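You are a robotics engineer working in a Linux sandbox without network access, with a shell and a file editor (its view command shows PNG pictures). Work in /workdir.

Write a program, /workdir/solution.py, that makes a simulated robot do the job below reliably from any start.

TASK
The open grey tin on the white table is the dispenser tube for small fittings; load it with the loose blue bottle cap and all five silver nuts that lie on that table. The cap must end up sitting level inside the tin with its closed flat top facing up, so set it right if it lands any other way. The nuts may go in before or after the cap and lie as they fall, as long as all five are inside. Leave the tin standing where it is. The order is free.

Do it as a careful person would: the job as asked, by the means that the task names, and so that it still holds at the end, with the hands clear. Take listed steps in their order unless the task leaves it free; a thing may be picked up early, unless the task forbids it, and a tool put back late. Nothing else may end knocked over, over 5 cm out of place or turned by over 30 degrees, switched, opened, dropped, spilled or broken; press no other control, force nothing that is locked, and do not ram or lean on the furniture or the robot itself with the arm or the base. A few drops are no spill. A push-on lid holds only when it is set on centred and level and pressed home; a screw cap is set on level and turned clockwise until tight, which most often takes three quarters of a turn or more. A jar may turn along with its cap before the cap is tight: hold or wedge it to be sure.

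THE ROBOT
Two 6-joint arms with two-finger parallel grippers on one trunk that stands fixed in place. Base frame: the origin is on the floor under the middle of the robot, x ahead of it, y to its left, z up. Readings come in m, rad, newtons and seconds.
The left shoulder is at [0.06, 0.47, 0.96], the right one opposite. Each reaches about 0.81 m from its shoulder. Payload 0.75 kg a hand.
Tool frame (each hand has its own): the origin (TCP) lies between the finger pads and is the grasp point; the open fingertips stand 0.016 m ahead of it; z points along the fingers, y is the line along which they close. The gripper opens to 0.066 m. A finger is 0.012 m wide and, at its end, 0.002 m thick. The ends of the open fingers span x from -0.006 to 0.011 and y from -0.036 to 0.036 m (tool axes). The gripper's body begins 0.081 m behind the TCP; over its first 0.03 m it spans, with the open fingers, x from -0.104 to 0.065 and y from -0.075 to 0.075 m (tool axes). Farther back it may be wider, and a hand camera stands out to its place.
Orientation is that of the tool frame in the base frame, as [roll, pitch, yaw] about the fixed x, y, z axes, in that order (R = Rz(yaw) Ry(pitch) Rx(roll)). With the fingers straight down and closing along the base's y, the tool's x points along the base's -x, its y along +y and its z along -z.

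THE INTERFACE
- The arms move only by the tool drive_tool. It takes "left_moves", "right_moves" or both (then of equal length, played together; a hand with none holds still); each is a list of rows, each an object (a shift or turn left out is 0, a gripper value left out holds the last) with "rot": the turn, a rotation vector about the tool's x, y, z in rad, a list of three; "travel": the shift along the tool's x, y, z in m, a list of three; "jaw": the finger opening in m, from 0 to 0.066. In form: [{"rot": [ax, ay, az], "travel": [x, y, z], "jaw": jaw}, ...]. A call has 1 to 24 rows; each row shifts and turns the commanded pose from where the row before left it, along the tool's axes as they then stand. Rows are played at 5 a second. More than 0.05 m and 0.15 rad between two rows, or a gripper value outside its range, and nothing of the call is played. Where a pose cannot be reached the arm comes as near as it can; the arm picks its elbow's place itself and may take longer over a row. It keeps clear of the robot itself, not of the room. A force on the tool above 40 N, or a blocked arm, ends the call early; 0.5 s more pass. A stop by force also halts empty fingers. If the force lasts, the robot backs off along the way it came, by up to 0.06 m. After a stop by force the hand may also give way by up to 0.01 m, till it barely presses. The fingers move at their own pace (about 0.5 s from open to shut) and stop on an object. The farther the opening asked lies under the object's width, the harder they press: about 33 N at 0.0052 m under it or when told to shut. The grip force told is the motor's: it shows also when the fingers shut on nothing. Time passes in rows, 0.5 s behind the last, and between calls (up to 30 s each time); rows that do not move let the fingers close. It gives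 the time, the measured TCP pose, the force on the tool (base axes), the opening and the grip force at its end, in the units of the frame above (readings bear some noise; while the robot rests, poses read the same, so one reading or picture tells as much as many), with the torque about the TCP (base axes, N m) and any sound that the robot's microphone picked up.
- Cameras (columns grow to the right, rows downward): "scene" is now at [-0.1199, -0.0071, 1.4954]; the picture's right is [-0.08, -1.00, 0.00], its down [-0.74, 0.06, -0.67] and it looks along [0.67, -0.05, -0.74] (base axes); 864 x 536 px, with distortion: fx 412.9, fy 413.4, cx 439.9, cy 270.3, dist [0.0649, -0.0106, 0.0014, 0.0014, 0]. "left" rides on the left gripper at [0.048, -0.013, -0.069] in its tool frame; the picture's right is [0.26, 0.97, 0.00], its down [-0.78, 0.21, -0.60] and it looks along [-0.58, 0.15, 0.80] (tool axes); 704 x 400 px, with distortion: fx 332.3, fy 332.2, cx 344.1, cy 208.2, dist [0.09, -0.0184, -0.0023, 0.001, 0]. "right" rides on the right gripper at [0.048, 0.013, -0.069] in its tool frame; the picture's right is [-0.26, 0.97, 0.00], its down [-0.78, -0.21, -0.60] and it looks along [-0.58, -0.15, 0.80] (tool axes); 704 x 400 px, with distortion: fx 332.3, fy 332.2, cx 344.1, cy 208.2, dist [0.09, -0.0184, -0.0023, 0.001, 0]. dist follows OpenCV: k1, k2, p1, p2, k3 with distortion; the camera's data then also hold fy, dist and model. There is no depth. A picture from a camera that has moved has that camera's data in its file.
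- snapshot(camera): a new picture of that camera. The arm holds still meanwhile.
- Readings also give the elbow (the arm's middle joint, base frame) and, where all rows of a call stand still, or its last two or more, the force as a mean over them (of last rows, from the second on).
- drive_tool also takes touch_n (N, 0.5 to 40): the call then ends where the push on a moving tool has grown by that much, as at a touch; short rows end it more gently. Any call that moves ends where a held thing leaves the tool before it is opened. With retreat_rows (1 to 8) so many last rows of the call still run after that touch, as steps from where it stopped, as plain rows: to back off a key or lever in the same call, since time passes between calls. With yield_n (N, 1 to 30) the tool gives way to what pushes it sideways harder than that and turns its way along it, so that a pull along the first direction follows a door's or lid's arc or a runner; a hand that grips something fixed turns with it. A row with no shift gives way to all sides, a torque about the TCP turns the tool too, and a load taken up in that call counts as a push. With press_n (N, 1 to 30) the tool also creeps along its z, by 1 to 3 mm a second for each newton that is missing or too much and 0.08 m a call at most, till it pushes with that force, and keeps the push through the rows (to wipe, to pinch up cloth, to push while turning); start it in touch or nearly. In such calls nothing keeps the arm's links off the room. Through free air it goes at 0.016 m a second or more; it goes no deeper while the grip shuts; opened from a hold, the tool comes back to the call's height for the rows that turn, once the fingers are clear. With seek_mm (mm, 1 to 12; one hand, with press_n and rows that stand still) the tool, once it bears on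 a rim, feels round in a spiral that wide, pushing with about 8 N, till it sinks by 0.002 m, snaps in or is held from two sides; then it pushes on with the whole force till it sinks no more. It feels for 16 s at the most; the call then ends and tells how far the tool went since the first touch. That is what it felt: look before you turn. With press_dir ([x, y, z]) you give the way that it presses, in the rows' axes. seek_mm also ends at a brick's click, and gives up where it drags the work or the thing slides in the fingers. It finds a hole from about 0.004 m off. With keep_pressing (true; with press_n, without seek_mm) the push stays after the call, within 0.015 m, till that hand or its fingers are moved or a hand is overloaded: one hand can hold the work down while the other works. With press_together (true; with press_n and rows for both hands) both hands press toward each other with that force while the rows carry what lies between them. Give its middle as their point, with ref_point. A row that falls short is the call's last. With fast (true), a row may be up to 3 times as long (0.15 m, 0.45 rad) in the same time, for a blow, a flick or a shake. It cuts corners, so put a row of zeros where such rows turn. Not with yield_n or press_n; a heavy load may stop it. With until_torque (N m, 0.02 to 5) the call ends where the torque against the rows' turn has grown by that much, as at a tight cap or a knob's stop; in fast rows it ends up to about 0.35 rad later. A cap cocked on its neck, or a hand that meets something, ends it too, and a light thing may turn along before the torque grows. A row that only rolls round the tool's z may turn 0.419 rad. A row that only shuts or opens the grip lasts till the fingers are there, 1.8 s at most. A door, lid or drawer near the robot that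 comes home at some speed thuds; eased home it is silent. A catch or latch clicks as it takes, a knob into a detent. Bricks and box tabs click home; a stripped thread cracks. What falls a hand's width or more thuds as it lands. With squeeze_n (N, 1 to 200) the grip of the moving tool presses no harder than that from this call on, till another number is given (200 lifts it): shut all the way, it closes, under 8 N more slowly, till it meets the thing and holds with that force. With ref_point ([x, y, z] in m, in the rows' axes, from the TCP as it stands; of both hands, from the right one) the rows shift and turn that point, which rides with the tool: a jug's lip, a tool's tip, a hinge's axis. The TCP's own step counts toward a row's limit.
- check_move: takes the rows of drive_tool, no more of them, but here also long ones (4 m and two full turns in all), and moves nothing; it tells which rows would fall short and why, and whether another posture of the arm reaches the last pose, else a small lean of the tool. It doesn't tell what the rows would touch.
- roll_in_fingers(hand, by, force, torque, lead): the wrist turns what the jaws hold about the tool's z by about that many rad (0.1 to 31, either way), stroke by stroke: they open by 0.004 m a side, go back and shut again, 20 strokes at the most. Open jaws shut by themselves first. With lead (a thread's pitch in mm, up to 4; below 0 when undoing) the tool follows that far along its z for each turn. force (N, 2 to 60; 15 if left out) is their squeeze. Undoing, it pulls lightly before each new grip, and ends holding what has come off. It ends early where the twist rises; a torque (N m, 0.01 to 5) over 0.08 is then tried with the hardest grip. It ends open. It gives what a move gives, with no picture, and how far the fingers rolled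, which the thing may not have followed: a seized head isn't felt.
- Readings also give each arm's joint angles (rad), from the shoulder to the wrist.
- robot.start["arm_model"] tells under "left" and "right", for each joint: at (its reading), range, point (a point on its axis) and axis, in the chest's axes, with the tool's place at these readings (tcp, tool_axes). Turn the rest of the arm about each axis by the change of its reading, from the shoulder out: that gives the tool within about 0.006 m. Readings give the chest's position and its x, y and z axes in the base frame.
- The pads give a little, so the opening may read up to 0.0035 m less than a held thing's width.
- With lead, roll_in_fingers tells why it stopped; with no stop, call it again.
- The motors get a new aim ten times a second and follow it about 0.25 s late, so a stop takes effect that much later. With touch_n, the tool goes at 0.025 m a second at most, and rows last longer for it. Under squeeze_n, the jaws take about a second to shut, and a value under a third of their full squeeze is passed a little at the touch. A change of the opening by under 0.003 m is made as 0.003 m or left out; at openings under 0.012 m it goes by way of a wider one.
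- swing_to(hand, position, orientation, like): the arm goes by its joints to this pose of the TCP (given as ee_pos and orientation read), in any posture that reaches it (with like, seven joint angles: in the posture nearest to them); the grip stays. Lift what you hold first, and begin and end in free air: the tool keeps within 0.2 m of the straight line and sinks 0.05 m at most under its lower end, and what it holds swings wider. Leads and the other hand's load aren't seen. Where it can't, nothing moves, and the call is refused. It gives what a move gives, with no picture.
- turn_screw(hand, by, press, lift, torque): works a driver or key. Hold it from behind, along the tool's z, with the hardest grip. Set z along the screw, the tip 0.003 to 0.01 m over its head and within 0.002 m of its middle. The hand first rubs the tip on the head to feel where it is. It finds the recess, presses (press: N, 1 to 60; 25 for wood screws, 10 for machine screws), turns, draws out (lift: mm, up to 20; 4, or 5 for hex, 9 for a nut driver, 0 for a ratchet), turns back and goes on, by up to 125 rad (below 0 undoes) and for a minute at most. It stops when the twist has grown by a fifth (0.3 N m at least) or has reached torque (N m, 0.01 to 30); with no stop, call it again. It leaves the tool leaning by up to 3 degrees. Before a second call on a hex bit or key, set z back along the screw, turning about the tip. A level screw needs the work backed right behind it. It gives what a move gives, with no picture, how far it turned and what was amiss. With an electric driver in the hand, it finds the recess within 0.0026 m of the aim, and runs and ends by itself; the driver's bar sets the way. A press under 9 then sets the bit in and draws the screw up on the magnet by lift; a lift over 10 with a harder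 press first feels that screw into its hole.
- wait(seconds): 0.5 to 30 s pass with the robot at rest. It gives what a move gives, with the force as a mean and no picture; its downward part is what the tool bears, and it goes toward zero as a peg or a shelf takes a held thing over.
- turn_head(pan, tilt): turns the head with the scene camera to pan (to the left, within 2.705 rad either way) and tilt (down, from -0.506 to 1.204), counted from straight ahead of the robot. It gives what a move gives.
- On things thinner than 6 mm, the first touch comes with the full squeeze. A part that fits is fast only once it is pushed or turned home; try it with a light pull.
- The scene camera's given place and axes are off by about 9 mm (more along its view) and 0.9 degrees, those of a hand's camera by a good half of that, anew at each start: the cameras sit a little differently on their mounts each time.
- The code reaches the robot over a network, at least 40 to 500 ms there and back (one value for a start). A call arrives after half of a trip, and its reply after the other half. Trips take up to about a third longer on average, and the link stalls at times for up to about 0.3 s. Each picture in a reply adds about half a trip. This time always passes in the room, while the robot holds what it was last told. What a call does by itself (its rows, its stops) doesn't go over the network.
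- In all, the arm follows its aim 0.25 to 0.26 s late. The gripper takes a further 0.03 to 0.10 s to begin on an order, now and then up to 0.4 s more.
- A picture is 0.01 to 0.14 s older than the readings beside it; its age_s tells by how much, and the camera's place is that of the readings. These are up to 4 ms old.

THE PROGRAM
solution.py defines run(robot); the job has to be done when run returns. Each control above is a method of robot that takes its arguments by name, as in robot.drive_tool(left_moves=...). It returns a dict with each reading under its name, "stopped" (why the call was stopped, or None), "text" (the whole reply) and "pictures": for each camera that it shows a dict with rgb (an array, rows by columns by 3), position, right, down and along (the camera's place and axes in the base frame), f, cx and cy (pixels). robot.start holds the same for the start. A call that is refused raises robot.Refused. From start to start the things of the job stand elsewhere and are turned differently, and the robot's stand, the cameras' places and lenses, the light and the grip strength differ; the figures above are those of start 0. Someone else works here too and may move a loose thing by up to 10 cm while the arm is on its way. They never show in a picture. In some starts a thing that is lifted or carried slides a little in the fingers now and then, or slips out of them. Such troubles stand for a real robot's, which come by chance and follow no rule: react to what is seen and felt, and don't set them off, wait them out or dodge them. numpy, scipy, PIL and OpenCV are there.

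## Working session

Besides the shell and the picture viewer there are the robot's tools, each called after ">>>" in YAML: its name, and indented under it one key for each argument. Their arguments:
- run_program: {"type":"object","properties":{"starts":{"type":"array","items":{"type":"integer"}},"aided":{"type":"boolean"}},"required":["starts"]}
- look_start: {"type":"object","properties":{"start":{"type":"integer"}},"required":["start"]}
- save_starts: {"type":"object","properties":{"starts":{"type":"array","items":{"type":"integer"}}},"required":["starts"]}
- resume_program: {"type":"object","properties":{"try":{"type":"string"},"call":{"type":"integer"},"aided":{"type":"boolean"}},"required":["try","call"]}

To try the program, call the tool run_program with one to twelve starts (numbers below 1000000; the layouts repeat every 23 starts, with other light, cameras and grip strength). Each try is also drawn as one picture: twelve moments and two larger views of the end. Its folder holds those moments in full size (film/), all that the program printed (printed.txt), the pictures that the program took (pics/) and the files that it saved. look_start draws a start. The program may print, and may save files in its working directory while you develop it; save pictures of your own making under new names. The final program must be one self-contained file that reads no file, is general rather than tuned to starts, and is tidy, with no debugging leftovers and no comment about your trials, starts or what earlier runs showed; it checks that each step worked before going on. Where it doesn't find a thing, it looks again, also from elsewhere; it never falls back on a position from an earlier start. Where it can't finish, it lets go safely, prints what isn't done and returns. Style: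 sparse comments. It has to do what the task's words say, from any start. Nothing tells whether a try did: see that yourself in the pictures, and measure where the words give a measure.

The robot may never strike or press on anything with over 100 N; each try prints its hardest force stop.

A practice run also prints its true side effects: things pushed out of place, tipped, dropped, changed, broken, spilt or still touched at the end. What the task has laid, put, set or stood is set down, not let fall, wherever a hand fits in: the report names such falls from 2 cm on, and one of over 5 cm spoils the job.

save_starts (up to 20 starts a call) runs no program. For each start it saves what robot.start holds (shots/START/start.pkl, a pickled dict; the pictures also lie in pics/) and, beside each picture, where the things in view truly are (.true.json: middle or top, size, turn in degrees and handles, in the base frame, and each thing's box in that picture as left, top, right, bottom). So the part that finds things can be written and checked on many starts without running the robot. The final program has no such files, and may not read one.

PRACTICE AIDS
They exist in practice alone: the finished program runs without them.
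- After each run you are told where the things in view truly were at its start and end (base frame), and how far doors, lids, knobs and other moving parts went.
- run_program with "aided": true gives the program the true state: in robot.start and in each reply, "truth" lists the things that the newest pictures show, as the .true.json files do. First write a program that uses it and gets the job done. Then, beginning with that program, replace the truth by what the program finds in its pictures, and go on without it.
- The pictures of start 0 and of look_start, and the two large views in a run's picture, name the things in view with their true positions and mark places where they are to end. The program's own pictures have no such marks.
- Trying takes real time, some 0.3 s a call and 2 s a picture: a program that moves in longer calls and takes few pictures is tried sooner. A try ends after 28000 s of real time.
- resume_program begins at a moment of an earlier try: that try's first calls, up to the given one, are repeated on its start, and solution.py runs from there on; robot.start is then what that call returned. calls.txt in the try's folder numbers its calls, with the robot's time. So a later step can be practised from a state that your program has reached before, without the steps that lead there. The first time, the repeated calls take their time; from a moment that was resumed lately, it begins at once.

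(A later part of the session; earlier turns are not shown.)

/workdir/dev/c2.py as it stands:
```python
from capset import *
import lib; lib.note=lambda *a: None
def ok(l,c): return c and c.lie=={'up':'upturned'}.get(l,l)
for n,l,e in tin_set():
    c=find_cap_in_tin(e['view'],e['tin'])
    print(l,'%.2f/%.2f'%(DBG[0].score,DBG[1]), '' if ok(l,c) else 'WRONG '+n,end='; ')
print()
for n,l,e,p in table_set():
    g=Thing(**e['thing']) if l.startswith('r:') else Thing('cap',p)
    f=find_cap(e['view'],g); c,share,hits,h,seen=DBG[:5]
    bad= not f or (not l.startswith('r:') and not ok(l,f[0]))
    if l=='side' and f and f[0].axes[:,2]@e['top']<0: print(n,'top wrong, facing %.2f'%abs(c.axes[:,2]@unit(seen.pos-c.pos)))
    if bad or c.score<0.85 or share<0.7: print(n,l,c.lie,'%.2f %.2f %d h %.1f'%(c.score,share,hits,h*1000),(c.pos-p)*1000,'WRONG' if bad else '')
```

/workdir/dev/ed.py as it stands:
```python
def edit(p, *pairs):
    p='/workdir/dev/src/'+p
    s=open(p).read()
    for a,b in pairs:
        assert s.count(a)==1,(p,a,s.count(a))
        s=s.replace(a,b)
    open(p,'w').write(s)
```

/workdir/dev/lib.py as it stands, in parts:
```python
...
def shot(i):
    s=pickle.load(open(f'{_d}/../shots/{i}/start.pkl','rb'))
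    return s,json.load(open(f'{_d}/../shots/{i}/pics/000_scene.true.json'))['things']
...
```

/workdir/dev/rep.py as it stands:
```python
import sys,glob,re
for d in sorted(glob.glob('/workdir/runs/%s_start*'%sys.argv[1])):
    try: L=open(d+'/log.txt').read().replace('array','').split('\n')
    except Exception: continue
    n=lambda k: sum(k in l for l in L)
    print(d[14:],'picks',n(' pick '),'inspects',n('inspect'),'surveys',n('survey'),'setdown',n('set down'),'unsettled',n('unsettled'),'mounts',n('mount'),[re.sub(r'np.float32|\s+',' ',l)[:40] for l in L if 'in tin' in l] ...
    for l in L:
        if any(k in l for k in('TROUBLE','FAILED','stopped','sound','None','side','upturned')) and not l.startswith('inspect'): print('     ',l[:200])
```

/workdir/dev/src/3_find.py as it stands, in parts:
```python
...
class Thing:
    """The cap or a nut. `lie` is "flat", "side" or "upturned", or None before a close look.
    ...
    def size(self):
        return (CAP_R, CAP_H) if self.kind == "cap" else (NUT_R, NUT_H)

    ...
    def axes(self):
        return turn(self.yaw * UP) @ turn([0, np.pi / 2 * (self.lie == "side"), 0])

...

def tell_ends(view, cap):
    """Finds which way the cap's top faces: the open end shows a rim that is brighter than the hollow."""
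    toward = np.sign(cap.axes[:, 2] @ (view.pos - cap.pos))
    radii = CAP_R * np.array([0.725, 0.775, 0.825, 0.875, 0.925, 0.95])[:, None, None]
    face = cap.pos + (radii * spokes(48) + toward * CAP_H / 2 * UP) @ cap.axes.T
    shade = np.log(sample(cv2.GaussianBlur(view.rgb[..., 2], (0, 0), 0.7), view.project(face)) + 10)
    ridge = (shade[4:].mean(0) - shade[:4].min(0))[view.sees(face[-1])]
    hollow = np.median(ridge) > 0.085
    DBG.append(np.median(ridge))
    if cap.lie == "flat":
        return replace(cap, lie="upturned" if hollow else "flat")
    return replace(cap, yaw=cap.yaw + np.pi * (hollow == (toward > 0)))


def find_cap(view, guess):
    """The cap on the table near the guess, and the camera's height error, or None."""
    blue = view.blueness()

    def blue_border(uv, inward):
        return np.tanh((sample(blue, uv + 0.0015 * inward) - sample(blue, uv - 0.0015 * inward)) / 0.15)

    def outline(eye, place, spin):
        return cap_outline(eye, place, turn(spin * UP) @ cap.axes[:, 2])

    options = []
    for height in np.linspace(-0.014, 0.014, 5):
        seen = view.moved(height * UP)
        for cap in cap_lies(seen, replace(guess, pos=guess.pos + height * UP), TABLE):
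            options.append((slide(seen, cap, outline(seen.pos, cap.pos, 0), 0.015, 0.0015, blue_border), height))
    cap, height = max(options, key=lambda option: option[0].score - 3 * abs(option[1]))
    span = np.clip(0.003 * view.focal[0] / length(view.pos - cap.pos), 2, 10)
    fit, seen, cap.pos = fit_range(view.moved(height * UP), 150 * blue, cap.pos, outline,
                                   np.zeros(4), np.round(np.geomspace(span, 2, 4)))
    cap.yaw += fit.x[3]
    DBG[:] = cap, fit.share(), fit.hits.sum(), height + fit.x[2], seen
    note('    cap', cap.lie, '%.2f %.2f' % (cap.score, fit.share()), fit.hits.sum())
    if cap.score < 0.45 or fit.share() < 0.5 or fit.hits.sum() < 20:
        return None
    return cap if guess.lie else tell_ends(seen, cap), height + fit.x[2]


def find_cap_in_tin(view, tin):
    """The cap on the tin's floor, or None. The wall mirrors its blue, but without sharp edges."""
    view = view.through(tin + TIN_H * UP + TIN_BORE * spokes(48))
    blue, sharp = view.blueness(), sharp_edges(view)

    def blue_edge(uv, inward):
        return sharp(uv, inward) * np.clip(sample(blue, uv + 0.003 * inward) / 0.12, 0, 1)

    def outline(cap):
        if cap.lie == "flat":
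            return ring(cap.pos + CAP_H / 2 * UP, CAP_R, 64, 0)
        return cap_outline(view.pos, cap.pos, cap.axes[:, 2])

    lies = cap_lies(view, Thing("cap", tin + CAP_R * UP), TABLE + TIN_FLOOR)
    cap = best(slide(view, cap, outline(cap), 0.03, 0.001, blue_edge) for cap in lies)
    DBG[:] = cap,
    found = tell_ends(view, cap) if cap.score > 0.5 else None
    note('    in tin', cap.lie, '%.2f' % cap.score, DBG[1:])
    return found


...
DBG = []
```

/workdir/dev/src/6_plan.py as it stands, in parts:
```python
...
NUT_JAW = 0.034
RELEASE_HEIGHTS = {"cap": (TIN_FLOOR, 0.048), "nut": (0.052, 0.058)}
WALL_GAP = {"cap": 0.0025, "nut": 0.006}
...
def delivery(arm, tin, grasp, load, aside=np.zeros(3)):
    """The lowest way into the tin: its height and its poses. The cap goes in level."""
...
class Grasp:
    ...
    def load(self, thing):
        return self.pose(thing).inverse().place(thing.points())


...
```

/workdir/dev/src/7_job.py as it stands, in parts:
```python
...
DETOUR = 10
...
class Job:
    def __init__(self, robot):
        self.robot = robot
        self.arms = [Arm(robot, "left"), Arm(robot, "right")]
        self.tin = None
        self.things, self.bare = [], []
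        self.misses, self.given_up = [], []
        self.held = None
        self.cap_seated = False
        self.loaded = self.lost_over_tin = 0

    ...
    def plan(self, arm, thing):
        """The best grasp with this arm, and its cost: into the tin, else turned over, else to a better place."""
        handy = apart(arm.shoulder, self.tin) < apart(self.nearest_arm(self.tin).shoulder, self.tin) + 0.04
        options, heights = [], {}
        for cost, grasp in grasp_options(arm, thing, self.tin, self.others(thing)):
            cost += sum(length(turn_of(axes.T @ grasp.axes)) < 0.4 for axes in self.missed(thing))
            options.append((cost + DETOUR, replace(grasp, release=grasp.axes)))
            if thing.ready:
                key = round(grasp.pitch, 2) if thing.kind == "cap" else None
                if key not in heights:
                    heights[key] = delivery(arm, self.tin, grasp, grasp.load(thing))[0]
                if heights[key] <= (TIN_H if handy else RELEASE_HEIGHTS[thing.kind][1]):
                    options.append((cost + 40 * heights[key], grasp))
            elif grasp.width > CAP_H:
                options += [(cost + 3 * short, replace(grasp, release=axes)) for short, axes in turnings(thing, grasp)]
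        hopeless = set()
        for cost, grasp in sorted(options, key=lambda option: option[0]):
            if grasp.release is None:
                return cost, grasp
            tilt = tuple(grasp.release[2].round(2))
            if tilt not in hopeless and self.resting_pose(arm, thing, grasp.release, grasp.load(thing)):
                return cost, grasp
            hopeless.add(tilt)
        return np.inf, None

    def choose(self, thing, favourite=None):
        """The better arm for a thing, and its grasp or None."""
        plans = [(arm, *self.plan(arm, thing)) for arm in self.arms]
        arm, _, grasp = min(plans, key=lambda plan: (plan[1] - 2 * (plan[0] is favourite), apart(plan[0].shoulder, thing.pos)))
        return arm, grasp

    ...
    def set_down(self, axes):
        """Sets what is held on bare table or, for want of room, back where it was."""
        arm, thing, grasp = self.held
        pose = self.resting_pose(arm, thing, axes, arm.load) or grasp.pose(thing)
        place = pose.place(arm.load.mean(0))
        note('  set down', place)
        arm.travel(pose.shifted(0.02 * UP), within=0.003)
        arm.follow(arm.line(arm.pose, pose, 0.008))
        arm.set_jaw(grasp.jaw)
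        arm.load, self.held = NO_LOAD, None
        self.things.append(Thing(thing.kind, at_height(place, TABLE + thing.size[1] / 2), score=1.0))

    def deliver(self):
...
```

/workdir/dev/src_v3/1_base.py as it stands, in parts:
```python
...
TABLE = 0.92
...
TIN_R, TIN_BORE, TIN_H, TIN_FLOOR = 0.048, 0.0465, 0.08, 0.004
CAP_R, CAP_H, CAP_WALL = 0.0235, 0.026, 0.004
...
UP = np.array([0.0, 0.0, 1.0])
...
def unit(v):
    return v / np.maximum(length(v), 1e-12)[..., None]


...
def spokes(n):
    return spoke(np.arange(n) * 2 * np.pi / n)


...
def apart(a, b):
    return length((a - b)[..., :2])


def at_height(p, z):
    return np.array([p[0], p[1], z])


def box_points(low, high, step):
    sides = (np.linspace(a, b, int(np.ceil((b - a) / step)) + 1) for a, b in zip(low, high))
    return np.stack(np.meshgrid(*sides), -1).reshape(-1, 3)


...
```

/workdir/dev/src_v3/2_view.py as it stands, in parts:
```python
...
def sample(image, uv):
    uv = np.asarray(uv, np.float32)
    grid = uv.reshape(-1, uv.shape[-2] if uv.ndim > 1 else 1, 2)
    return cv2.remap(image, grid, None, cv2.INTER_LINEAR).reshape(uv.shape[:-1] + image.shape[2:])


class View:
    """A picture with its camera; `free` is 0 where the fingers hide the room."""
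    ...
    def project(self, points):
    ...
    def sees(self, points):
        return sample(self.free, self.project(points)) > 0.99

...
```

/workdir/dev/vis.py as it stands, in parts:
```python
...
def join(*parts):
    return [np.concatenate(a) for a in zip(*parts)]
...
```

```bash
cd /workdir/dev; python - <<'E'
from ed import edit
edit('3_find.py',('''def tell_ends(view, cap):
    """Finds which way the cap's top faces: the open end shows a rim that is brighter than the hollow."""
    toward = np.sign(cap.axes[:, 2] @ (view.pos - cap.pos))
    radii = CAP_R * np.array([0.725, 0.775, 0.825, 0.875, 0.925, 0.95])[:, None, None]
    face = cap.pos + (radii * spokes(48) + toward * CAP_H / 2 * UP) @ cap.axes.T
    shade = np.log(sample(cv2.GaussianBlur(view.rgb[..., 2], (0, 0), 0.7), view.project(face)) + 10)
    ridge = (shade[4:].mean(0) - shade[:4].min(0))[view.sees(face[-1])]
    hollow = np.median(ridge) > 0.085
''','''def tell_ends(view, cap, outmost):
    """Finds which way the cap's top faces: within that share of its radius, the open end brightens toward its rim."""
    toward = np.sign(cap.axes[:, 2] @ (view.pos - cap.pos))
    radii = CAP_R * np.linspace(0.75, outmost, 10)[:, None, None]
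    face = cap.pos + (radii * spokes(96) + toward * CAP_H / 2 * UP) @ cap.axes.T
    shade = np.log(sample(cv2.GaussianBlur(view.rgb[..., 2], (0, 0), 0.7), view.project(face)) + 10)
    shade = cv2.blur(shade, (5, 1))
    ridge = (shade - np.minimum.accumulate(shade)).max(0)[view.sees(face[-1])]
    hollow = np.median(ridge) > 0.125
'''),('tell_ends(seen, cap), height','tell_ends(seen, cap, 0.95), height'),('tell_ends(view, cap) if','tell_ends(view, cap, 1.0) if'))
E
cat > q11.py <<'E'
from capset import *
o=pickle.load(open('q8.pkl','rb'))
r={}
for x in o:
    v=View.__new__(View); v.__dict__.update(x['v']); cap=Thing(**x['cap'])
    tell_ends(v,cap,1.0 if x['where']=='tin' else 0.95)
    r.setdefault((x['where'],x['truth'] if x['where']!='side' else '%.1f'%(abs(cap.axes[:,2]@unit(v.pos-cap.pos))>0.3)),[]).append(round(float(DBG[-1]),2))
for k in r: print(k,sorted(r[k]))
E
python q11.py; python c2.py
```

```text
('tin', 0) [0.0, 0.0, 0.0, 0.0, 0.0, 0.0, 0.0, 0.0, 0.0, 0.0, 0.0, 0.0, 0.0, 0.0, 0.0, 0.0, 0.0, 0.0, 0.01, 0.02, 0.03, 0.03]
('table', 0) [0.0, 0.0, 0.01, 0.01, 0.01, 0.01, 0.01, 0.01, 0.01, 0.01, 0.01, 0.01, 0.01, 0.01, 0.01, 0.01, 0.01, 0.01, 0.01, 0.02, 0.02, 0.02, 0.02, 0.02, 0.02, 0.02, 0.02, 0.02, 0.02, 0.02, 0.02, 0.02, 0.02, 0.02, 0.02, 0.02, 0.03, 0.03, 0.03, 0.03, 0.03, 0.03, 0.03, 0.03, 0.03, 0.03, 0.03, 0.03, 0.03, 0.04, 0.04, 0.06]
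('table', 180) [0.28, 0.28, 0.33, 0.33, 0.34, 0.38, 0.39, 0.43, 0.46, 0.5, 0.52, 0.59, 0.64, 0.66, 0.8]
('tin', 180) [0.24, 0.24, 0.25, 0.27, 0.27, 0.3, 0.31, 0.35, 0.38, 0.4, 0.4, 0.42, 0.43, 0.44, 0.44, 0.44, 0.47, 0.48, 0.51]
('side', '0.0') [0.0, 0.0, 0.0, 0.01, 0.01, 0.03, 0.03, 0.1, 0.11, 0.2, 0.33]
('side', '1.0') [0.0, 0.0, 0.0, 0.0, 0.01, 0.01, 0.01, 0.01, 0.14, 0.18, 0.24, 0.41]
flat 0.76/0.00 ; flat 0.75/0.00 ; flat 0.87/0.01 ; flat 0.69/0.00 ; flat 0.74/0.00 ; flat 0.71/0.00 ; flat 0.71/0.00 ; up 0.90/0.51 ; up 0.92/0.48 ; up 0.86/0.27 ; up 0.92/0.31 ; up 0.89/0.42 ; up 0.78/0.47 ; side 0.79/0.39 ; side 0.80/0.45 ; side 0.73/0.00 ; side 0.76/0.29 ; side 0.81/0.18 ; side 0.67/0.01 WRONG 011_start10#59; up 0.85/0.44 ; up 0.87/0.44 ; up 0.87/0.44 ; up 0.89/0.40 ; up 0.87/0.43 ; up 0.85/0.38 ; side 0.79/0.00 ; side 0.85/0.56 ; side 0.77/0.00 ; side 0.84/0.53 ; side 0.78/0.86 ; side 0.78/1.01 ; 
011_start10#17 r:side side 0.75 0.82 79 h -0.7 [-1.4 -0.3  0. ] 
011_start10#18 r:side side 0.69 0.62 60 h -0.4 [-0.4 -0.   0. ] 
011_start10#46 top wrong, facing 0.05
011_start9#13 top wrong, facing 0.07
011_start9#44 top wrong, facing 0.12
```

```bash
cd /workdir/dev; cat > p4.py <<'E'
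from lib import *
import time,sys
class R: pass
rng=np.random.default_rng(0)
for i in range(int(sys.argv[1]),23,2):
    s,T=shot(i); r=R(); r.start=s; job=Job(r)
    job.tin=at_height([t for t in T if t['name']=='spares tin'][0]['centre'],TABLE)
    c=np.array([t for t in T if t['name']=='cap'][0]['centre'])
    nuts=[Thing('nut',np.array(t['centre']),'flat') for t in T if t['name']=='nut']
    job.bare=list(job.tin+box_points((0,-0.3,0),(0.16,0.3,0),0.02))
    row=[]
    for off in [np.zeros(3),*0.09*spokes(8)]:
        t=Thing('cap',c+off,'flat'); job.things=[t]+nuts
        if apart(t.pos,job.tin)<TIN_R+CAP_R+0.005 or any(apart(t.pos,n.pos)<0.04 for n in nuts): row.append(' -  '); continue
        arm,g=job.choose(t)
        if g is None: row.append('XXX ')
        elif g.release is not None: row.append(arm.side[0]+'mv ')
        else: row.append(arm.side[0]+'%.0f '%(1000*delivery(arm,job.tin,g,g.load(t))[0]))
    print('%2d'%i,job.tin[:2].round(2).tolist(),c[:2].round(2).tolist(),''.join(row),flush=True)
E
(python p4.py 0 > /tmp/a.txt &  python p4.py 1 > /tmp/b.txt; wait); cat /tmp/a.txt /tmp/b.txt | sort -n
```

```text
 0 [0.4, -0.04] [0.53, 0.09] l37 l47 l37  -  l37 l37 l37 l47 l47 
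 1 [0.38, -0.01] [0.44, 0.11] l32 l32 l32 l32  -   -   -   -  l33 
 2 [0.42, 0.07] [0.54, 0.14] l30 l44 l36 l29 l29  -   -  l49 l47 
 3 [0.38, 0.02] [0.49, 0.17] l30 l33 l30 l30 l30  -   -  l30 l33 
 4 [0.36, -0.11] [0.49, 0.04] r40 l44 l44 l44 l44 r32 r32 r32 r40 
 5 [0.44, 0.04] [0.54, 0.15] l32 l43 l37 l32  -  l32  -  l46 l40 
 6 [0.45, -0.01] [0.49, 0.1] l37 l37 l37  -  l37 l37  -   -  l44 
 7 [0.36, -0.11] [0.44, 0.04] r37 l44 l44 l44 r37  -   -  r30 r33 
 8 [0.44, -0.03] [0.49, 0.1] l40 l40 l40 l40  -  l40  -   -  l40 
 9 [0.34, 0.0] [0.44, 0.12] l30 l30  -  l30 l30 l30  -  l39 l32 
10 [0.4, -0.13] [0.44, 0.04] r40 r47 r51 r51 r37 r30  -  r31 lmv 
11 [0.41, 0.1] [0.44, 0.2] l30 l29 l30 l30 l30 l30  -   -  l32 
12 [0.4, -0.03] [0.44, 0.1] l37 l37 l37 l37 l37  -   -   -  l37 
13 [0.36, 0.04] [0.44, 0.2] l29 l29 l29  -  l29  -  l29 l29 l29 
14 [0.44, 0.05] [0.49, 0.22] l32 l33 l32 l32 l34  -  l32 l32 l32 
15 [0.46, 0.01] [0.49, 0.16] l37 l37 l37 l37 l37 l37 l37  -  l37 
16 [0.52, 0.0] [0.54, 0.12] l44 lmv l44 l44 l44 l44  -   -  l50 
17 [0.48, 0.02] [0.54, 0.15] l37 l47 l40 l37 l37 l37  -   -  l40 
18 [0.32, 0.13] [0.44, 0.26] l27 l27 l27 l27 l27 l27 l27 l27  -  
19 [0.35, 0.01] [0.44, 0.17] l29 l29 l29 l29 l29  -  l29 l33 l30 
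20 [0.46, -0.04] [0.54, 0.12] l44 l47 l44  -  l44 l44 l44 l44 l44 
21 [0.45, 0.03] [0.49, 0.22] l33 l33  -  l33 l33 l33 l33 l33 l33 
22 [0.38, -0.01] [0.51, 0.14] l32 l39 l32 l32 l32  -  l32 l33 l37 
```

```bash
cd /workdir/dev; python - <<'E'
from ed import edit
edit('6_plan.py',('"cap": (TIN_FLOOR, 0.048)','"cap": (TIN_FLOOR, 0.045)'))
edit('7_job.py',('''                if heights[key] <= (TIN_H if handy else RELEASE_HEIGHTS[thing.kind][1]):
                    options.append((cost + 40 * heights[key], grasp))
''','''                high = heights[key] > RELEASE_HEIGHTS[thing.kind][1]
                if heights[key] <= TIN_H and (handy or not high):
                    regrip_first = high and thing.kind == "cap" and not self.cap_set_down
                    options.append((cost + 40 * heights[key] + DETOUR * regrip_first, grasp))
'''),('''        self.cap_seated = False
''','''        self.cap_seated = self.cap_set_down = False
'''),('''        self.things.append(Thing(thing.kind, at_height(place, TABLE + thing.size[1] / 2), score=1.0))
''','''        self.cap_set_down |= thing.kind == "cap"
        self.things.append(Thing(thing.kind, at_height(place, TABLE + thing.size[1] / 2), score=1.0))
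'''))
E
(python p4.py 0 > /tmp/a.txt &  python p4.py 1 > /tmp/b.txt; wait); cat /tmp/a.txt /tmp/b.txt | sort -n | grep -E "mv|X"; ./build.sh drv_log.py
```

```text
 0 [0.4, -0.04] [0.53, 0.09] l37 XXX l37  -  l37 l37 l37 XXX XXX 
 2 [0.42, 0.07] [0.54, 0.14] l30 l44 l36 l29 l29  -   -  lmv lmv 
 5 [0.44, 0.04] [0.54, 0.15] l32 l43 l37 l32  -  l32  -  lmv l40 
10 [0.4, -0.13] [0.44, 0.04] r40 lmv lmv lmv r37 r30  -  r31 lmv 
16 [0.52, 0.0] [0.54, 0.12] l44 lmv l44 l44 l44 l44  -   -  lmv 
20 [0.46, -0.04] [0.54, 0.12] l44 XXX l44  -  l44 l44 l44 l44 l44 
```

>>> run_program:
  starts: [140,144,146,152,154,155,158,159]
  aided: true

```text
start 140: the program ran to its end; ended at 290 s after 165 calls; force stops 0; side effects: none; picture: runs/016_start140/film.png
truly, at the start (base frame, m): cap middle [0.54, 0.136, 0.933], turned -90.0 degrees; nut middle [0.41, -0.01, 0.924], turned -101.0 degrees; spares tin middle [0.416, 0.072, 0.96], turned -88.0 degrees; nut middle [0.579, -0.159, 0.924], turned -81.0 degrees; nut middle [0.524, -0.219, 0.924], turned 43.0 degrees; nut middle [0.48, 0.315, 0.924], turned -143.0 degrees; nut middle [0.46, -0.315, 0.924], turned -88.0 degrees
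truly, at the end (base frame, m): cap middle [0.423, 0.054, 0.937], turned -106.0 degrees; tin top [0.415, 0.071, 0.924], turned -89.0 degrees; nut middle [0.413, 0.086, 0.928], turned -174.0 degrees; spares tin middle [0.415, 0.071, 0.96], turned -89.0 degrees; nut middle [0.396, 0.081, 0.928], turned 153.0 degrees; nut middle [0.421, 0.106, 0.928], turned 96.0 degrees; nut middle [0.444, 0.083, 0.932], turned 141.0 degrees; front dock contact block middle [0.66, -0.591, 0.984], slid to -0.0 (shut 0.0, open 0.003)
truly, parts that move: front dock contact block slides from 0 (shut) to 3 (open) mm: -0 at the start, -0 to -0 on the way, -0 at the end; front dock lock pin slides from 0 (shut) to 26 (open) mm: 0 at the start, 0 to 0 on the way, 0 at the end; corner dock lock pin slides from 0 (shut) to 26 (open) mm: 0 at the start, 0 to 0 on the way, 0 at the end
Trouble: the nut is not where it lay.
The cap sits top up in the tin, and all the nuts are in.

start 144: the program ran to its end; ended at 216 s after 166 calls; force stops 0; side effects: none; picture: runs/016_start144/film.png
truly, at the start (base frame, m): cap middle [0.49, 0.104, 0.933], turned -90.0 degrees; nut middle [0.351, -0.033, 0.924], turned 3.0 degrees; spares tin middle [0.451, -0.012, 0.96], turned 21.0 degrees; nut middle [0.584, -0.114, 0.924], turned 33.0 degrees; nut middle [0.383, -0.177, 0.924], turned -91.0 degrees; nut middle [0.47, 0.219, 0.924], turned 83.0 degrees; nut middle [0.512, -0.263, 0.924], turned 111.0 degrees
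truly, at the end (base frame, m): cap middle [0.464, -0.026, 0.937], turned -99.0 degrees; spares tin middle [0.451, -0.012, 0.96], turned 21.0 degrees; nut middle [0.469, 0.005, 0.94], turned 170.0 degrees; nut middle [0.47, -0.041, 0.958], turned -160.0 degrees; square adapter plate middle [0.623, -0.433, 0.929], turned -92.0 degrees; front dock contact block middle [0.61, -0.64, 0.984], slid to -0.0 (shut 0.0, open 0.003); front dock lock pin middle [0.592, -0.73, 0.985], slid to 0.0 (shut 0.0, open 0.026)
truly, parts that move: front dock contact block slides from 0 (shut) to 3 (open) mm: -0 at the start, -0 to -0 on the way, -0 at the end; front dock lock pin slides from 0 (shut) to 26 (open) mm: 0 at the start, 0 to 0 on the way, 0 at the end; corner dock lock pin slides from 0 (shut) to 26 (open) mm: 0 at the start, 0 to 0 on the way, 0 at the end
The cap sits top up in the tin, and all the nuts are in.

start 146: the program ran to its end; ended at 220 s after 188 calls; force stops 0; side effects: none; picture: runs/016_start146/film.png
truly, at the start (base frame, m): cap middle [0.49, 0.1, 0.933], turned -90.0 degrees; nut middle [0.446, 0.154, 0.924], turned 59.0 degrees; spares tin middle [0.443, -0.028, 0.96], turned -88.0 degrees; nut middle [0.362, -0.149, 0.924], turned -145.0 degrees; nut middle [0.337, -0.045, 0.924], turned 63.0 degrees; nut middle [0.387, 0.159, 0.924], turned -46.0 degrees; nut middle [0.37, -0.222, 0.924], turned 85.0 degrees; square adapter plate middle [0.623, -0.437, 0.929], turned -92.0 degrees; front dock contact block middle [0.61, -0.69, 0.984], slid to -0.0 (shut 0.0, open 0.003)
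truly, at the end (base frame, m): cap middle [0.453, -0.04, 0.937], turned -103.0 degrees; nut middle [0.45, -0.038, 0.954], turned 169.0 degrees; spares tin middle [0.44, -0.027, 0.96], turned -87.0 degrees; nut middle [0.435, 0.004, 0.928], turned -114.0 degrees; nut middle [0.462, -0.008, 0.928], turned -15.0 degrees; nut middle [0.465, -0.05, 0.954], turned 85.0 degrees; square adapter plate middle [0.623, -0.437, 0.929], turned -92.0 degrees; front dock contact block middle [0.61, -0.69, 0.984], slid to -0.0 (shut 0.0, open 0.003)
truly, parts that move: front dock contact block slides from 0 (shut) to 3 (open) mm: -0 at the start, -0 to -0 on the way, -0 at the end; corner dock lock pin slides from 0 (shut) to 26 (open) mm: 0 at the start, 0 to 0 on the way, 0 at the end; corner dock contact block slides from 0 (shut) to 3 (open) mm: 2 at the start, 2 to 2 on the way, 2 at the end
Trouble: the grip missed the nut.
The cap sits top up in the tin, and all the nuts are in.

start 152: the program ran to its end; ended at 196 s after 147 calls; force stops 0; side effects: none; picture: runs/016_start152/film.png
truly, at the start (base frame, m): cap middle [0.49, 0.221, 0.933], turned -90.0 degrees; nut middle [0.349, 0.205, 0.924], turned 90.0 degrees; spares tin middle [0.436, 0.051, 0.96], turned 168.0 degrees; nut middle [0.421, -0.087, 0.924], turned -11.0 degrees; nut middle [0.39, -0.053, 0.924], turned 21.0 degrees; nut middle [0.368, 0.239, 0.924], turned -126.0 degrees; nut middle [0.349, -0.001, 0.924], turned 125.0 degrees; square adapter plate middle [0.623, -0.317, 0.929], turned -92.0 degrees; front dock contact block middle [0.61, -0.74, 0.984], slid to -0.0 (shut 0.0, open 0.003)
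truly, at the end (base frame, m): cap middle [0.445, 0.035, 0.937], turned -106.0 degrees; tin top [0.436, 0.051, 0.924], turned 168.0 degrees; nut middle [0.437, 0.038, 0.954], turned 75.0 degrees; spares tin middle [0.436, 0.051, 0.96], turned 168.0 degrees; nut middle [0.437, 0.073, 0.928], turned 173.0 degrees; nut middle [0.466, 0.061, 0.928], turned -76.0 degrees; nut middle [0.451, 0.082, 0.928], turned -76.0 degrees; square adapter plate middle [0.623, -0.317, 0.929], turned -92.0 degrees
truly, parts that move: front dock contact block slides from 0 (shut) to 3 (open) mm: -0 at the start, -0 to -0 on the way, -0 at the end; corner dock lock pin slides from 0 (shut) to 26 (open) mm: 0 at the start, 0 to 0 on the way, 0 at the end; corner dock contact block slides from 0 (shut) to 3 (open) mm: 2 at the start, 2 to 2 on the way, 2 at the end
The cap sits top up in the tin, and all the nuts are in.

start 154: the program ran to its end; ended at 293 s after 164 calls; force stops 0; side effects: none; picture: runs/016_start154/film.png
truly, at the start (base frame, m): cap middle [0.54, 0.121, 0.933], turned -90.0 degrees; nut middle [0.42, 0.055, 0.924], turned -161.0 degrees; spares tin middle [0.518, 0.003, 0.96], turned -90.0 degrees; nut middle [0.651, -0.214, 0.924], turned -11.0 degrees; nut middle [0.492, -0.254, 0.924], turned -158.0 degrees; nut middle [0.441, 0.274, 0.924], turned 118.0 degrees; nut middle [0.414, -0.264, 0.924], turned 83.0 degrees
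truly, at the end (base frame, m): cap middle [0.529, -0.009, 0.937], turned -101.0 degrees; nut middle [0.537, -0.026, 0.958], turned -14.0 degrees; spares tin middle [0.518, 0.003, 0.96], turned -90.0 degrees; nut middle [0.554, 0.009, 0.932], turned 97.0 degrees; nut middle [0.545, -0.015, 0.954], turned -135.0 degrees; nut middle [0.536, 0.023, 0.932], turned -145.0 degrees; front dock contact block middle [0.66, -0.591, 0.984], slid to -0.0 (shut 0.0, open 0.003); front dock lock pin middle [0.642, -0.681, 0.985], slid to 0.0 (shut 0.0, open 0.026); square adapter plate middle [0.673, -0.416, 0.929], turned -92.0 degrees
truly, parts that move: front dock contact block slides from 0 (shut) to 3 (open) mm: -0 at the start, -0 to -0 on the way, -0 at the end; front dock lock pin slides from 0 (shut) to 26 (open) mm: 0 at the start, 0 to 0 on the way, 0 at the end; corner dock lock pin slides from 0 (shut) to 26 (open) mm: 0 at the start, 0 to 0 on the way, 0 at the end
Trouble: the nut is not where it lay.
The cap sits top up in the tin, and all the nuts are in.

start 155: the program ran to its end; ended at 241 s after 176 calls; force stops 0; side effects: none; picture: runs/016_start155/film.png
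truly, at the start (base frame, m): cap middle [0.54, 0.147, 0.933], turned -90.0 degrees; nut middle [0.385, 0.009, 0.924], turned -161.0 degrees; spares tin middle [0.478, 0.015, 0.96], turned -35.0 degrees; nut middle [0.539, -0.204, 0.924], turned 124.0 degrees; nut middle [0.438, -0.165, 0.924], turned 81.0 degrees; nut middle [0.513, 0.313, 0.924], turned -20.0 degrees; nut middle [0.459, -0.109, 0.924], turned -103.0 degrees
truly, at the end (base frame, m): cap middle [0.488, -0.003, 0.937], turned -101.0 degrees; nut middle [0.49, 0.043, 0.928], turned -18.0 degrees; spares tin middle [0.478, 0.015, 0.96], turned -35.0 degrees; nut middle [0.492, 0.042, 0.936], turned -36.0 degrees; nut middle [0.511, 0.028, 0.928], turned -178.0 degrees; nut middle [0.493, -0.001, 0.954], turned -176.0 degrees; nut middle [0.47, 0.036, 0.928], turned 120.0 degrees; front dock contact block middle [0.66, -0.591, 0.984], slid to -0.0 (shut 0.0, open 0.003); front dock lock pin middle [0.642, -0.681, 0.985], slid to 0.0 (shut 0.0, open 0.026)
truly, parts that move: front dock contact block slides from 0 (shut) to 3 (open) mm: -0 at the start, -0 to -0 on the way, -0 at the end; front dock lock pin slides from 0 (shut) to 26 (open) mm: 0 at the start, 0 to 0 on the way, 0 at the end; corner dock lock pin slides from 0 (shut) to 26 (open) mm: 0 at the start, 0 to 0 on the way, 0 at the end; corner dock contact block slides from 0 (shut) to 3 (open) mm: 2 at the start, 2 to 2 on the way, 2 at the end
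Trouble: the nut is not where it lay.
The cap sits top up in the tin, and all the nuts are in.

start 158: the program ran to its end; ended at 203 s after 153 calls; force stops 0; side effects: none; picture: runs/016_start158/film.png
truly, at the start (base frame, m): cap middle [0.54, 0.125, 0.933], turned -90.0 degrees; nut middle [0.518, 0.211, 0.924], turned 177.0 degrees; spares tin middle [0.465, -0.044, 0.96], turned -104.0 degrees; nut middle [0.489, -0.206, 0.924], turned -72.0 degrees; nut middle [0.402, -0.201, 0.924], turned 162.0 degrees; nut middle [0.399, 0.249, 0.924], turned 22.0 degrees; nut middle [0.424, -0.142, 0.924], turned -162.0 degrees; square adapter plate middle [0.673, -0.413, 0.929], turned -92.0 degrees
truly, at the end (base frame, m): cap middle [0.476, -0.061, 0.937], turned -103.0 degrees; nut middle [0.48, -0.028, 0.932], turned 165.0 degrees; spares tin middle [0.465, -0.044, 0.96], turned -104.0 degrees; nut middle [0.482, -0.017, 0.948], turned -44.0 degrees; nut middle [0.464, -0.022, 0.932], turned 101.0 degrees; nut middle [0.484, -0.067, 0.954], turned 180.0 degrees; nut middle [0.483, -0.02, 0.932], turned -13.0 degrees
truly, parts that move: corner dock lock pin slides from 0 (shut) to 26 (open) mm: 0 at the start, 0 to 0 on the way, 0 at the end; corner dock contact block slides from 0 (shut) to 3 (open) mm: 2 at the start, 2 to 2 on the way, 2 at the end
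Trouble: the nut is not where it lay.
The cap sits top up in the tin, and all the nuts are in.

start 159: the program ran to its end; ended at 239 s after 175 calls; force stops 0; side effects: none; picture: runs/016_start159/film.png
truly, at the start (base frame, m): cap middle [0.49, 0.215, 0.933], turned -90.0 degrees; nut middle [0.388, 0.126, 0.924], turned 157.0 degrees; spares tin middle [0.45, 0.03, 0.96], turned 66.0 degrees; nut middle [0.534, -0.181, 0.924], turned 109.0 degrees; nut middle [0.337, -0.094, 0.924], turned 57.0 degrees; nut middle [0.524, 0.265, 0.924], turned -55.0 degrees; nut middle [0.361, -0.188, 0.924], turned -166.0 degrees; square adapter plate middle [0.623, -0.322, 0.929], turned -92.0 degrees; front dock contact block middle [0.61, -0.74, 0.984], slid to -0.0 (shut 0.0, open 0.003)
truly, at the end (base frame, m): cap middle [0.464, 0.015, 0.937], turned -102.0 degrees; tin top [0.45, 0.031, 0.924], turned 65.0 degrees; nut middle [0.446, 0.05, 0.932], turned -35.0 degrees; spares tin middle [0.45, 0.031, 0.96], turned 65.0 degrees; nut middle [0.438, 0.039, 0.928], turned -80.0 degrees; nut middle [0.472, 0.016, 0.954], turned -49.0 degrees; nut middle [0.482, 0.043, 0.932], turned 71.0 degrees; square adapter plate middle [0.623, -0.322, 0.929], turned -92.0 degrees
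truly, parts that move: front dock contact block slides from 0 (shut) to 3 (open) mm: -0 at the start, -0 to -0 on the way, -0 at the end; corner dock lock pin slides from 0 (shut) to 26 (open) mm: 0 at the start, 0 to 0 on the way, 0 at the end; corner dock contact block slides from 0 (shut) to 3 (open) mm: 2 at the start, 2 to 2 on the way, 2 at the end
Trouble: the left arm doesn't get into the tin.
The cap sits top up in the tin, and all the nuts are in.
```

```bash
cd /workdir/runs; for d in 016_start*; do echo -n "$d: "; grep -E "deliver" $d/log.txt | awk '{printf "%s/%s/%s ", substr($2,1,1),$4,$6}'; echo; done; for s in 146 159; do echo == $s; sed 's/array//g' 016_start$s/log.txt | grep -B9 -A12 TROUBLE | cut -c1-260; done; cd ../dev; python rep.py 016 | cut -c1-160
```

```text
016_start140: l/32/15 r/52/38 r/52/35 r/52/35 l/52/5 r/52/35 
016_start144: l/39/35 l/52/30 r/52/28 r/52/25 r/52/28 r/52/25 
016_start146: l/37/30 l/52/30 l/52/28 r/52/20 r/52/23 r/52/18 
016_start152: l/29/15 r/52/35 r/52/35 r/52/35 l/52/12 l/52/12 
016_start154: l/43/40 r/57/43 l/54/40 r/57/43 l/55/40 r/52/40 
016_start155: l/32/30 r/52/35 r/52/38 r/52/35 r/52/38 l/52/28 
016_start158: l/42/40 r/52/25 r/52/23 r/52/20 l/57/43 l/52/43 
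016_start159: l/32/25 l/52/23 r/52/33 r/52/33 l/52/20 r/52/33 
== 146
    in tin flat 0.70 [np.float32(0.005141735)]
inspect right [ 0.442 -0.026] [('cap', 'flat', ([ 0.453, -0.04 ]), 0.7)]
inspect left [0.444 0.156] [('nut', 'flat', ([0.386, 0.161]), 0.99), ('nut', 'flat', ([0.445, 0.157]), 0.95)]
 pick left nut flat [0.445 0.157 0.924] pitch -0 into tin
  refine [ 1.605 -1.153  0.   ] dz -0.9 0.99 flat
  refine [ 0.079 -0.055  0.   ] dz 0.3 0.99 flat
  unsettled left [[-1.1, -2.2, 1.7], [-1.0, -2.1, 1.6], [4.8, 2.4, 0.4], [2.6, 2.6, -0.2], [-1.5, 0.1, -1.7], [-1.9, 0.1, -5.9]] [-0.688  0.86   1.019 -0.003  1.38   0.363] [-0.69   0.858  1.015  0.006  1.377  0.358] [-0.69   0.856  1.032 -0.003  1.37   0.364]
  at [ 1.933 -0.052  5.931]
  grip 0.0
TROUBLE the grip missed the nut
survey [ 0.442 -0.026  0.92 ] [('nut', ([0.392, 0.163]), 0.089), ('nut', ([ 0.34 , -0.044]), 0.089), ('nut', ([ 0.367, -0.149]), 0.087), ('nut', ([ 0.373, -0.221]), 0.086), ('nut', ([0.455, 0.161]), 0.066), ('nut', ([ 0.696, -0.502]), 0.01), ('nut', ([ 0.703, 
inspect left [0.392 0.163] [('nut', 'flat', ([0.448, 0.159]), 0.9), ('nut', 'flat', ([0.386, 0.162]), 0.86)]
 pick left nut flat [0.386 0.162 0.924] pitch -0 into tin
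  refine [ 0.255 -0.92   0.   ] dz -1.1 0.86 flat
  refine [ 0.621 -0.036  0.   ] dz 0.8 0.95 flat
  at [ 1.108 -1.536  0.195]
  grip 0.0153
  deliver left height 52 lean 30
  align left [-1.121 -1.324  0.   ] dz -0.7 [-0.076 -0.013  0.   ]
  at [0.576 0.08  0.949] 0.0153
inspect left [0.448 0.159] [('nut', 'flat', ([0.449, 0.16 ]), 0.96)]
 pick left nut flat [0.449 0.16  0.924] pitch -0 into tin
== 159
    cap flat 0.94 0.98 94
inspect left [0.488 0.204] [('nut', 'flat', ([0.386, 0.119]), 0.76), ('nut', 'side', ([0.526, 0.256]), 0.56), ('cap', 'flat', ([0.488, 0.207]), 0.94)]
 pick left cap flat [0.488 0.207 0.933] pitch 20 into tin
    cap flat 0.96 0.82 79
  refine [ 0.175 -3.019  0.   ] dz 0.5 0.96 flat
    cap flat 0.96 0.78 75
  refine [-0.112 -0.883  0.   ] dz -0.9 0.96 flat
  at [ 0.402 -0.183 -0.208]
  grip 0.0462
TROUBLE the left arm doesn't get into the tin
  set down [0.51  0.318 0.934]
survey [0.45  0.018 0.92 ] [('nut', ([ 0.337, -0.106]), 0.11), ('nut', ([0.39 , 0.117]), 0.102), ('nut', ([ 0.359, -0.202]), 0.089), ('nut', ([ 0.534, -0.197]), 0.062), ('nut', ([0.531, 0.255]), 0.053), ('nut', ([0.435, 0.309]), 0.024), ('nut', ([0.315, 0.248]
    cap flat 0.92 0.93 89
inspect left [0.513 0.318] [('nut', 'flat', ([0.52 , 0.259]), 0.79), ('cap', 'flat', ([0.51 , 0.322]), 0.92)]
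 pick left cap flat [0.51  0.322 0.933] pitch 25 into tin
    cap flat 0.95 0.79 76
  refine [ 0.537 -3.784  0.   ] dz 1.6 0.95 flat
    cap flat 0.97 0.78 75
  refine [ 0.224 -1.186  0.   ] dz -1.2 0.97 flat
  at [0.677 0.076 0.55 ]
  grip 0.0462
  deliver left height 32 lean 25
016_start140 picks 7 inspects 8 surveys 3 setdown 0 unsettled 0 mounts 2 [' in tin flat 0.79 [ (0.0)]']
      TROUBLE the nut is not where it lay
016_start144 picks 6 inspects 7 surveys 2 setdown 0 unsettled 0 mounts 2 [' in tin flat 0.83 [ (0.0)]']
016_start146 picks 7 inspects 8 surveys 3 setdown 0 unsettled 4 mounts 2 [' in tin flat 0.70 [ (0.005141735)]']
      TROUBLE the grip missed the nut
016_start152 picks 6 inspects 7 surveys 2 setdown 0 unsettled 0 mounts 2 [' in tin flat 0.86 [ (0.0)]']
016_start154 picks 7 inspects 8 surveys 3 setdown 0 unsettled 0 mounts 2 [' in tin flat 0.77 [ (0.009292841)]']
      TROUBLE the nut is not where it lay
016_start155 picks 7 inspects 8 surveys 3 setdown 0 unsettled 1 mounts 2 [' in tin flat 0.70 [ (0.0)]']
      TROUBLE the nut is not where it lay
016_start158 picks 7 inspects 8 surveys 3 setdown 0 unsettled 0 mounts 2 [' in tin flat 0.71 [ (0.0)]']
      TROUBLE the nut is not where it lay
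016_start159 picks 7 inspects 8 surveys 3 setdown 1 unsettled 1 mounts 2 [' in tin flat 0.69 [ (0.006028652)]']
      TROUBLE the left arm doesn't get into the tin
```

```bash
cd /workdir/dev; cat > q12.py <<'E'
from capset import *
import sys
for r in sorted(glob.glob('../runs/%s_start*'%sys.argv[1])):
    L=pickle.load(open(r+'/log.pkl','rb'))
    for k,e in enumerate(L[:-1]):
        if e['tag']=='refine' and L[k+1]['tag'] not in('refine','align'):
            p=e['thing']['pos']; d=[round(1000*float(apart(np.array(t['centre']),p))) for t in e['truth'] if t['name']==e['thing']['kind']]
            print(r[8:],k,'first' if L[k-1]['tag']!='refine' else 'second',e['thing']['kind'],sorted(d))
E
python q12.py 016; grep -h unsettled ../runs/01[2356]*/log.txt | cut -c1-150 | tail -32
```

```text
016_start140 22 first nut [51, 246, 303, 321, 501]
016_start146 13 second nut [2, 59, 229, 317, 386]
016_start154 32 first nut [38, 228, 233, 251, 271]
016_start155 17 first nut [105, 126, 132, 137, 413]
016_start158 13 second nut [95, 120, 365, 419, 428]
016_start159 4 second cap [11]
  unsettled left [[0.5, -0.9, 4.1], [1.1, 1.0, -2.6], [-0.5, -0.0, -4.6], [-0.4, -0.2, -2.6], [1.1, -1.1, -3.1], [0.3, -0.1, -1.4]] [-0.889  0.833  0.
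  unsettled left [[-0.1, -0.4, 3.2], [-2.2, 2.1, -3.7], [-0.2, -0.4, 2.8], [0.4, 0.0, 3.1], [0.3, -0.2, 2.8], [-0.6, -0.6, -1.9]] [-0.899  0.803  0.71
  unsettled right [[0.8, 2.0, 5.5], [-0.5, -1.1, 5.1], [-0.1, 0.6, 3.0], [-0.3, 1.8, 1.7], [-1.7, -0.3, -4.5], [0.1, -0.4, -4.7]] [ 0.958  0.808  0.81
  unsettled right [[1.6, -1.1, 1.0], [0.0, -2.4, -1.9], [0.2, -0.2, 5.6], [0.0, 1.5, 5.3], [-1.5, 2.4, 3.5], [0.1, -0.1, 1.7]] [ 0.492  0.682  0.742  
  unsettled right [[-1.8, -1.4, -0.6], [-0.3, -2.3, -0.2], [0.5, 0.5, 4.5], [1.0, 1.3, 5.6], [-0.1, 0.7, 2.7], [-0.2, 0.5, 2.0]] [ 0.52   0.676  0.839
  unsettled right [[-0.3, 0.1, -3.1], [-1.1, -1.4, -1.2], [2.1, -0.4, 2.5], [0.4, -0.6, 2.1], [-0.3, -0.6, 2.3], [-0.1, -0.1, 6.8]] [ 0.893  0.794  0.
  unsettled left [[0.5, 1.4, 12.8], [-1.1, 0.8, 7.0], [-0.9, 0.5, 5.3], [0.5, -0.7, 6.4], [1.4, -0.1, 4.8], [0.2, 1.0, -4.7]] [-0.808  0.764  0.663  0
  unsettled left [[-0.9, 0.4, 2.7], [-0.5, 1.2, 2.5], [-0.1, 0.6, 3.0], [1.0, -0.6, 3.0], [0.4, -1.7, -2.3], [0.1, -0.7, -4.0]] [-0.848  0.719  0.711 
  unsettled left [[-1.0, 0.5, -4.0], [0.9, 1.0, -2.2], [0.9, -1.6, 5.6], [1.0, -0.2, 4.2], [-0.7, 2.0, -2.9], [-0.5, 0.5, -1.2]] [-0.83   0.743  0.662
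  unsettled right [[-2.6, -1.8, -0.2], [-0.5, 1.9, 2.8], [0.8, 1.1, -3.7], [-1.1, -0.2, -4.5], [-0.2, 2.0, 3.0], [0.7, 1.2, -4.1]] [ 1.038  0.78   0.6
  unsettled left [[0.6, 1.2, 3.2], [0.4, -0.6, 2.4], [-0.2, -2.6, 0.7], [-1.7, 0.8, -3.9], [-1.0, 1.9, -2.4], [0.8, -0.4, 1.4]] [-0.696  0.801  0.842 
  unsettled left [[-0.2, 0.9, 4.6], [0.6, -1.4, 2.0], [-0.6, -1.3, -1.4], [-0.6, -0.5, -2.2], [-0.2, 0.7, -3.0], [-0.1, 0.7, -3.2]] [-0.69   0.804  0.
  unsettled right [[-0.1, 0.3, -4.9], [0.0, -0.9, 2.6], [0.3, -0.4, 3.5], [0.6, 0.1, 3.1], [0.0, 0.6, 2.8], [-0.3, 0.4, -0.2]] [ 0.821  0.757  0.665 -
  unsettled right [[2.7, 0.2, 2.4], [-1.7, -0.9, -7.4], [0.0, 0.7, -2.7], [-0.5, 1.4, -2.2], [-0.4, 0.4, -4.5], [-1.1, -0.6, -2.3]] [ 0.947  0.81   0.
  unsettled left [[-0.1, 1.9, 1.9], [-1.0, -0.6, 2.1], [-0.4, -1.4, 3.0], [-0.2, 0.5, 2.2], [1.5, -0.6, 2.7], [2.0, 0.9, 0.6]] [-0.716  1.02   1.297 -
  unsettled left [[-1.1, -2.2, 1.7], [-1.0, -2.1, 1.6], [4.8, 2.4, 0.4], [2.6, 2.6, -0.2], [-1.5, 0.1, -1.7], [-1.9, 0.1, -5.9]] [-0.688  0.86   1.019
  unsettled left [[2.4, 0.1, -0.7], [0.6, 1.3, -8.0], [-1.2, 0.5, -5.1], [0.4, -0.6, 2.0], [-0.5, -0.7, 5.0], [-0.0, -1.3, 0.0]] [-0.927  0.797  0.759
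  unsettled right [[-0.2, -1.0, -2.2], [0.2, -1.1, -2.4], [2.2, 1.0, -1.1], [-1.1, -0.2, -3.6], [-0.1, -0.1, 2.1], [0.7, 0.8, 3.1]] [ 0.856  0.787  0.
  unsettled left [[0.9, 1.6, -2.4], [0.6, -0.1, 3.5], [-0.7, -0.6, -4.2], [-1.4, -1.4, -6.0], [0.4, 0.3, -5.1], [0.0, -0.3, -2.4]] [-0.868  0.781  0.7
  unsettled right [[0.1, 0.0, 4.1], [0.5, -2.3, -3.8], [0.5, -0.1, 2.4], [0.4, 1.0, -1.9], [-0.4, 1.0, -3.4], [-0.1, -1.2, -4.3]] [ 0.915  0.765  0.72
```

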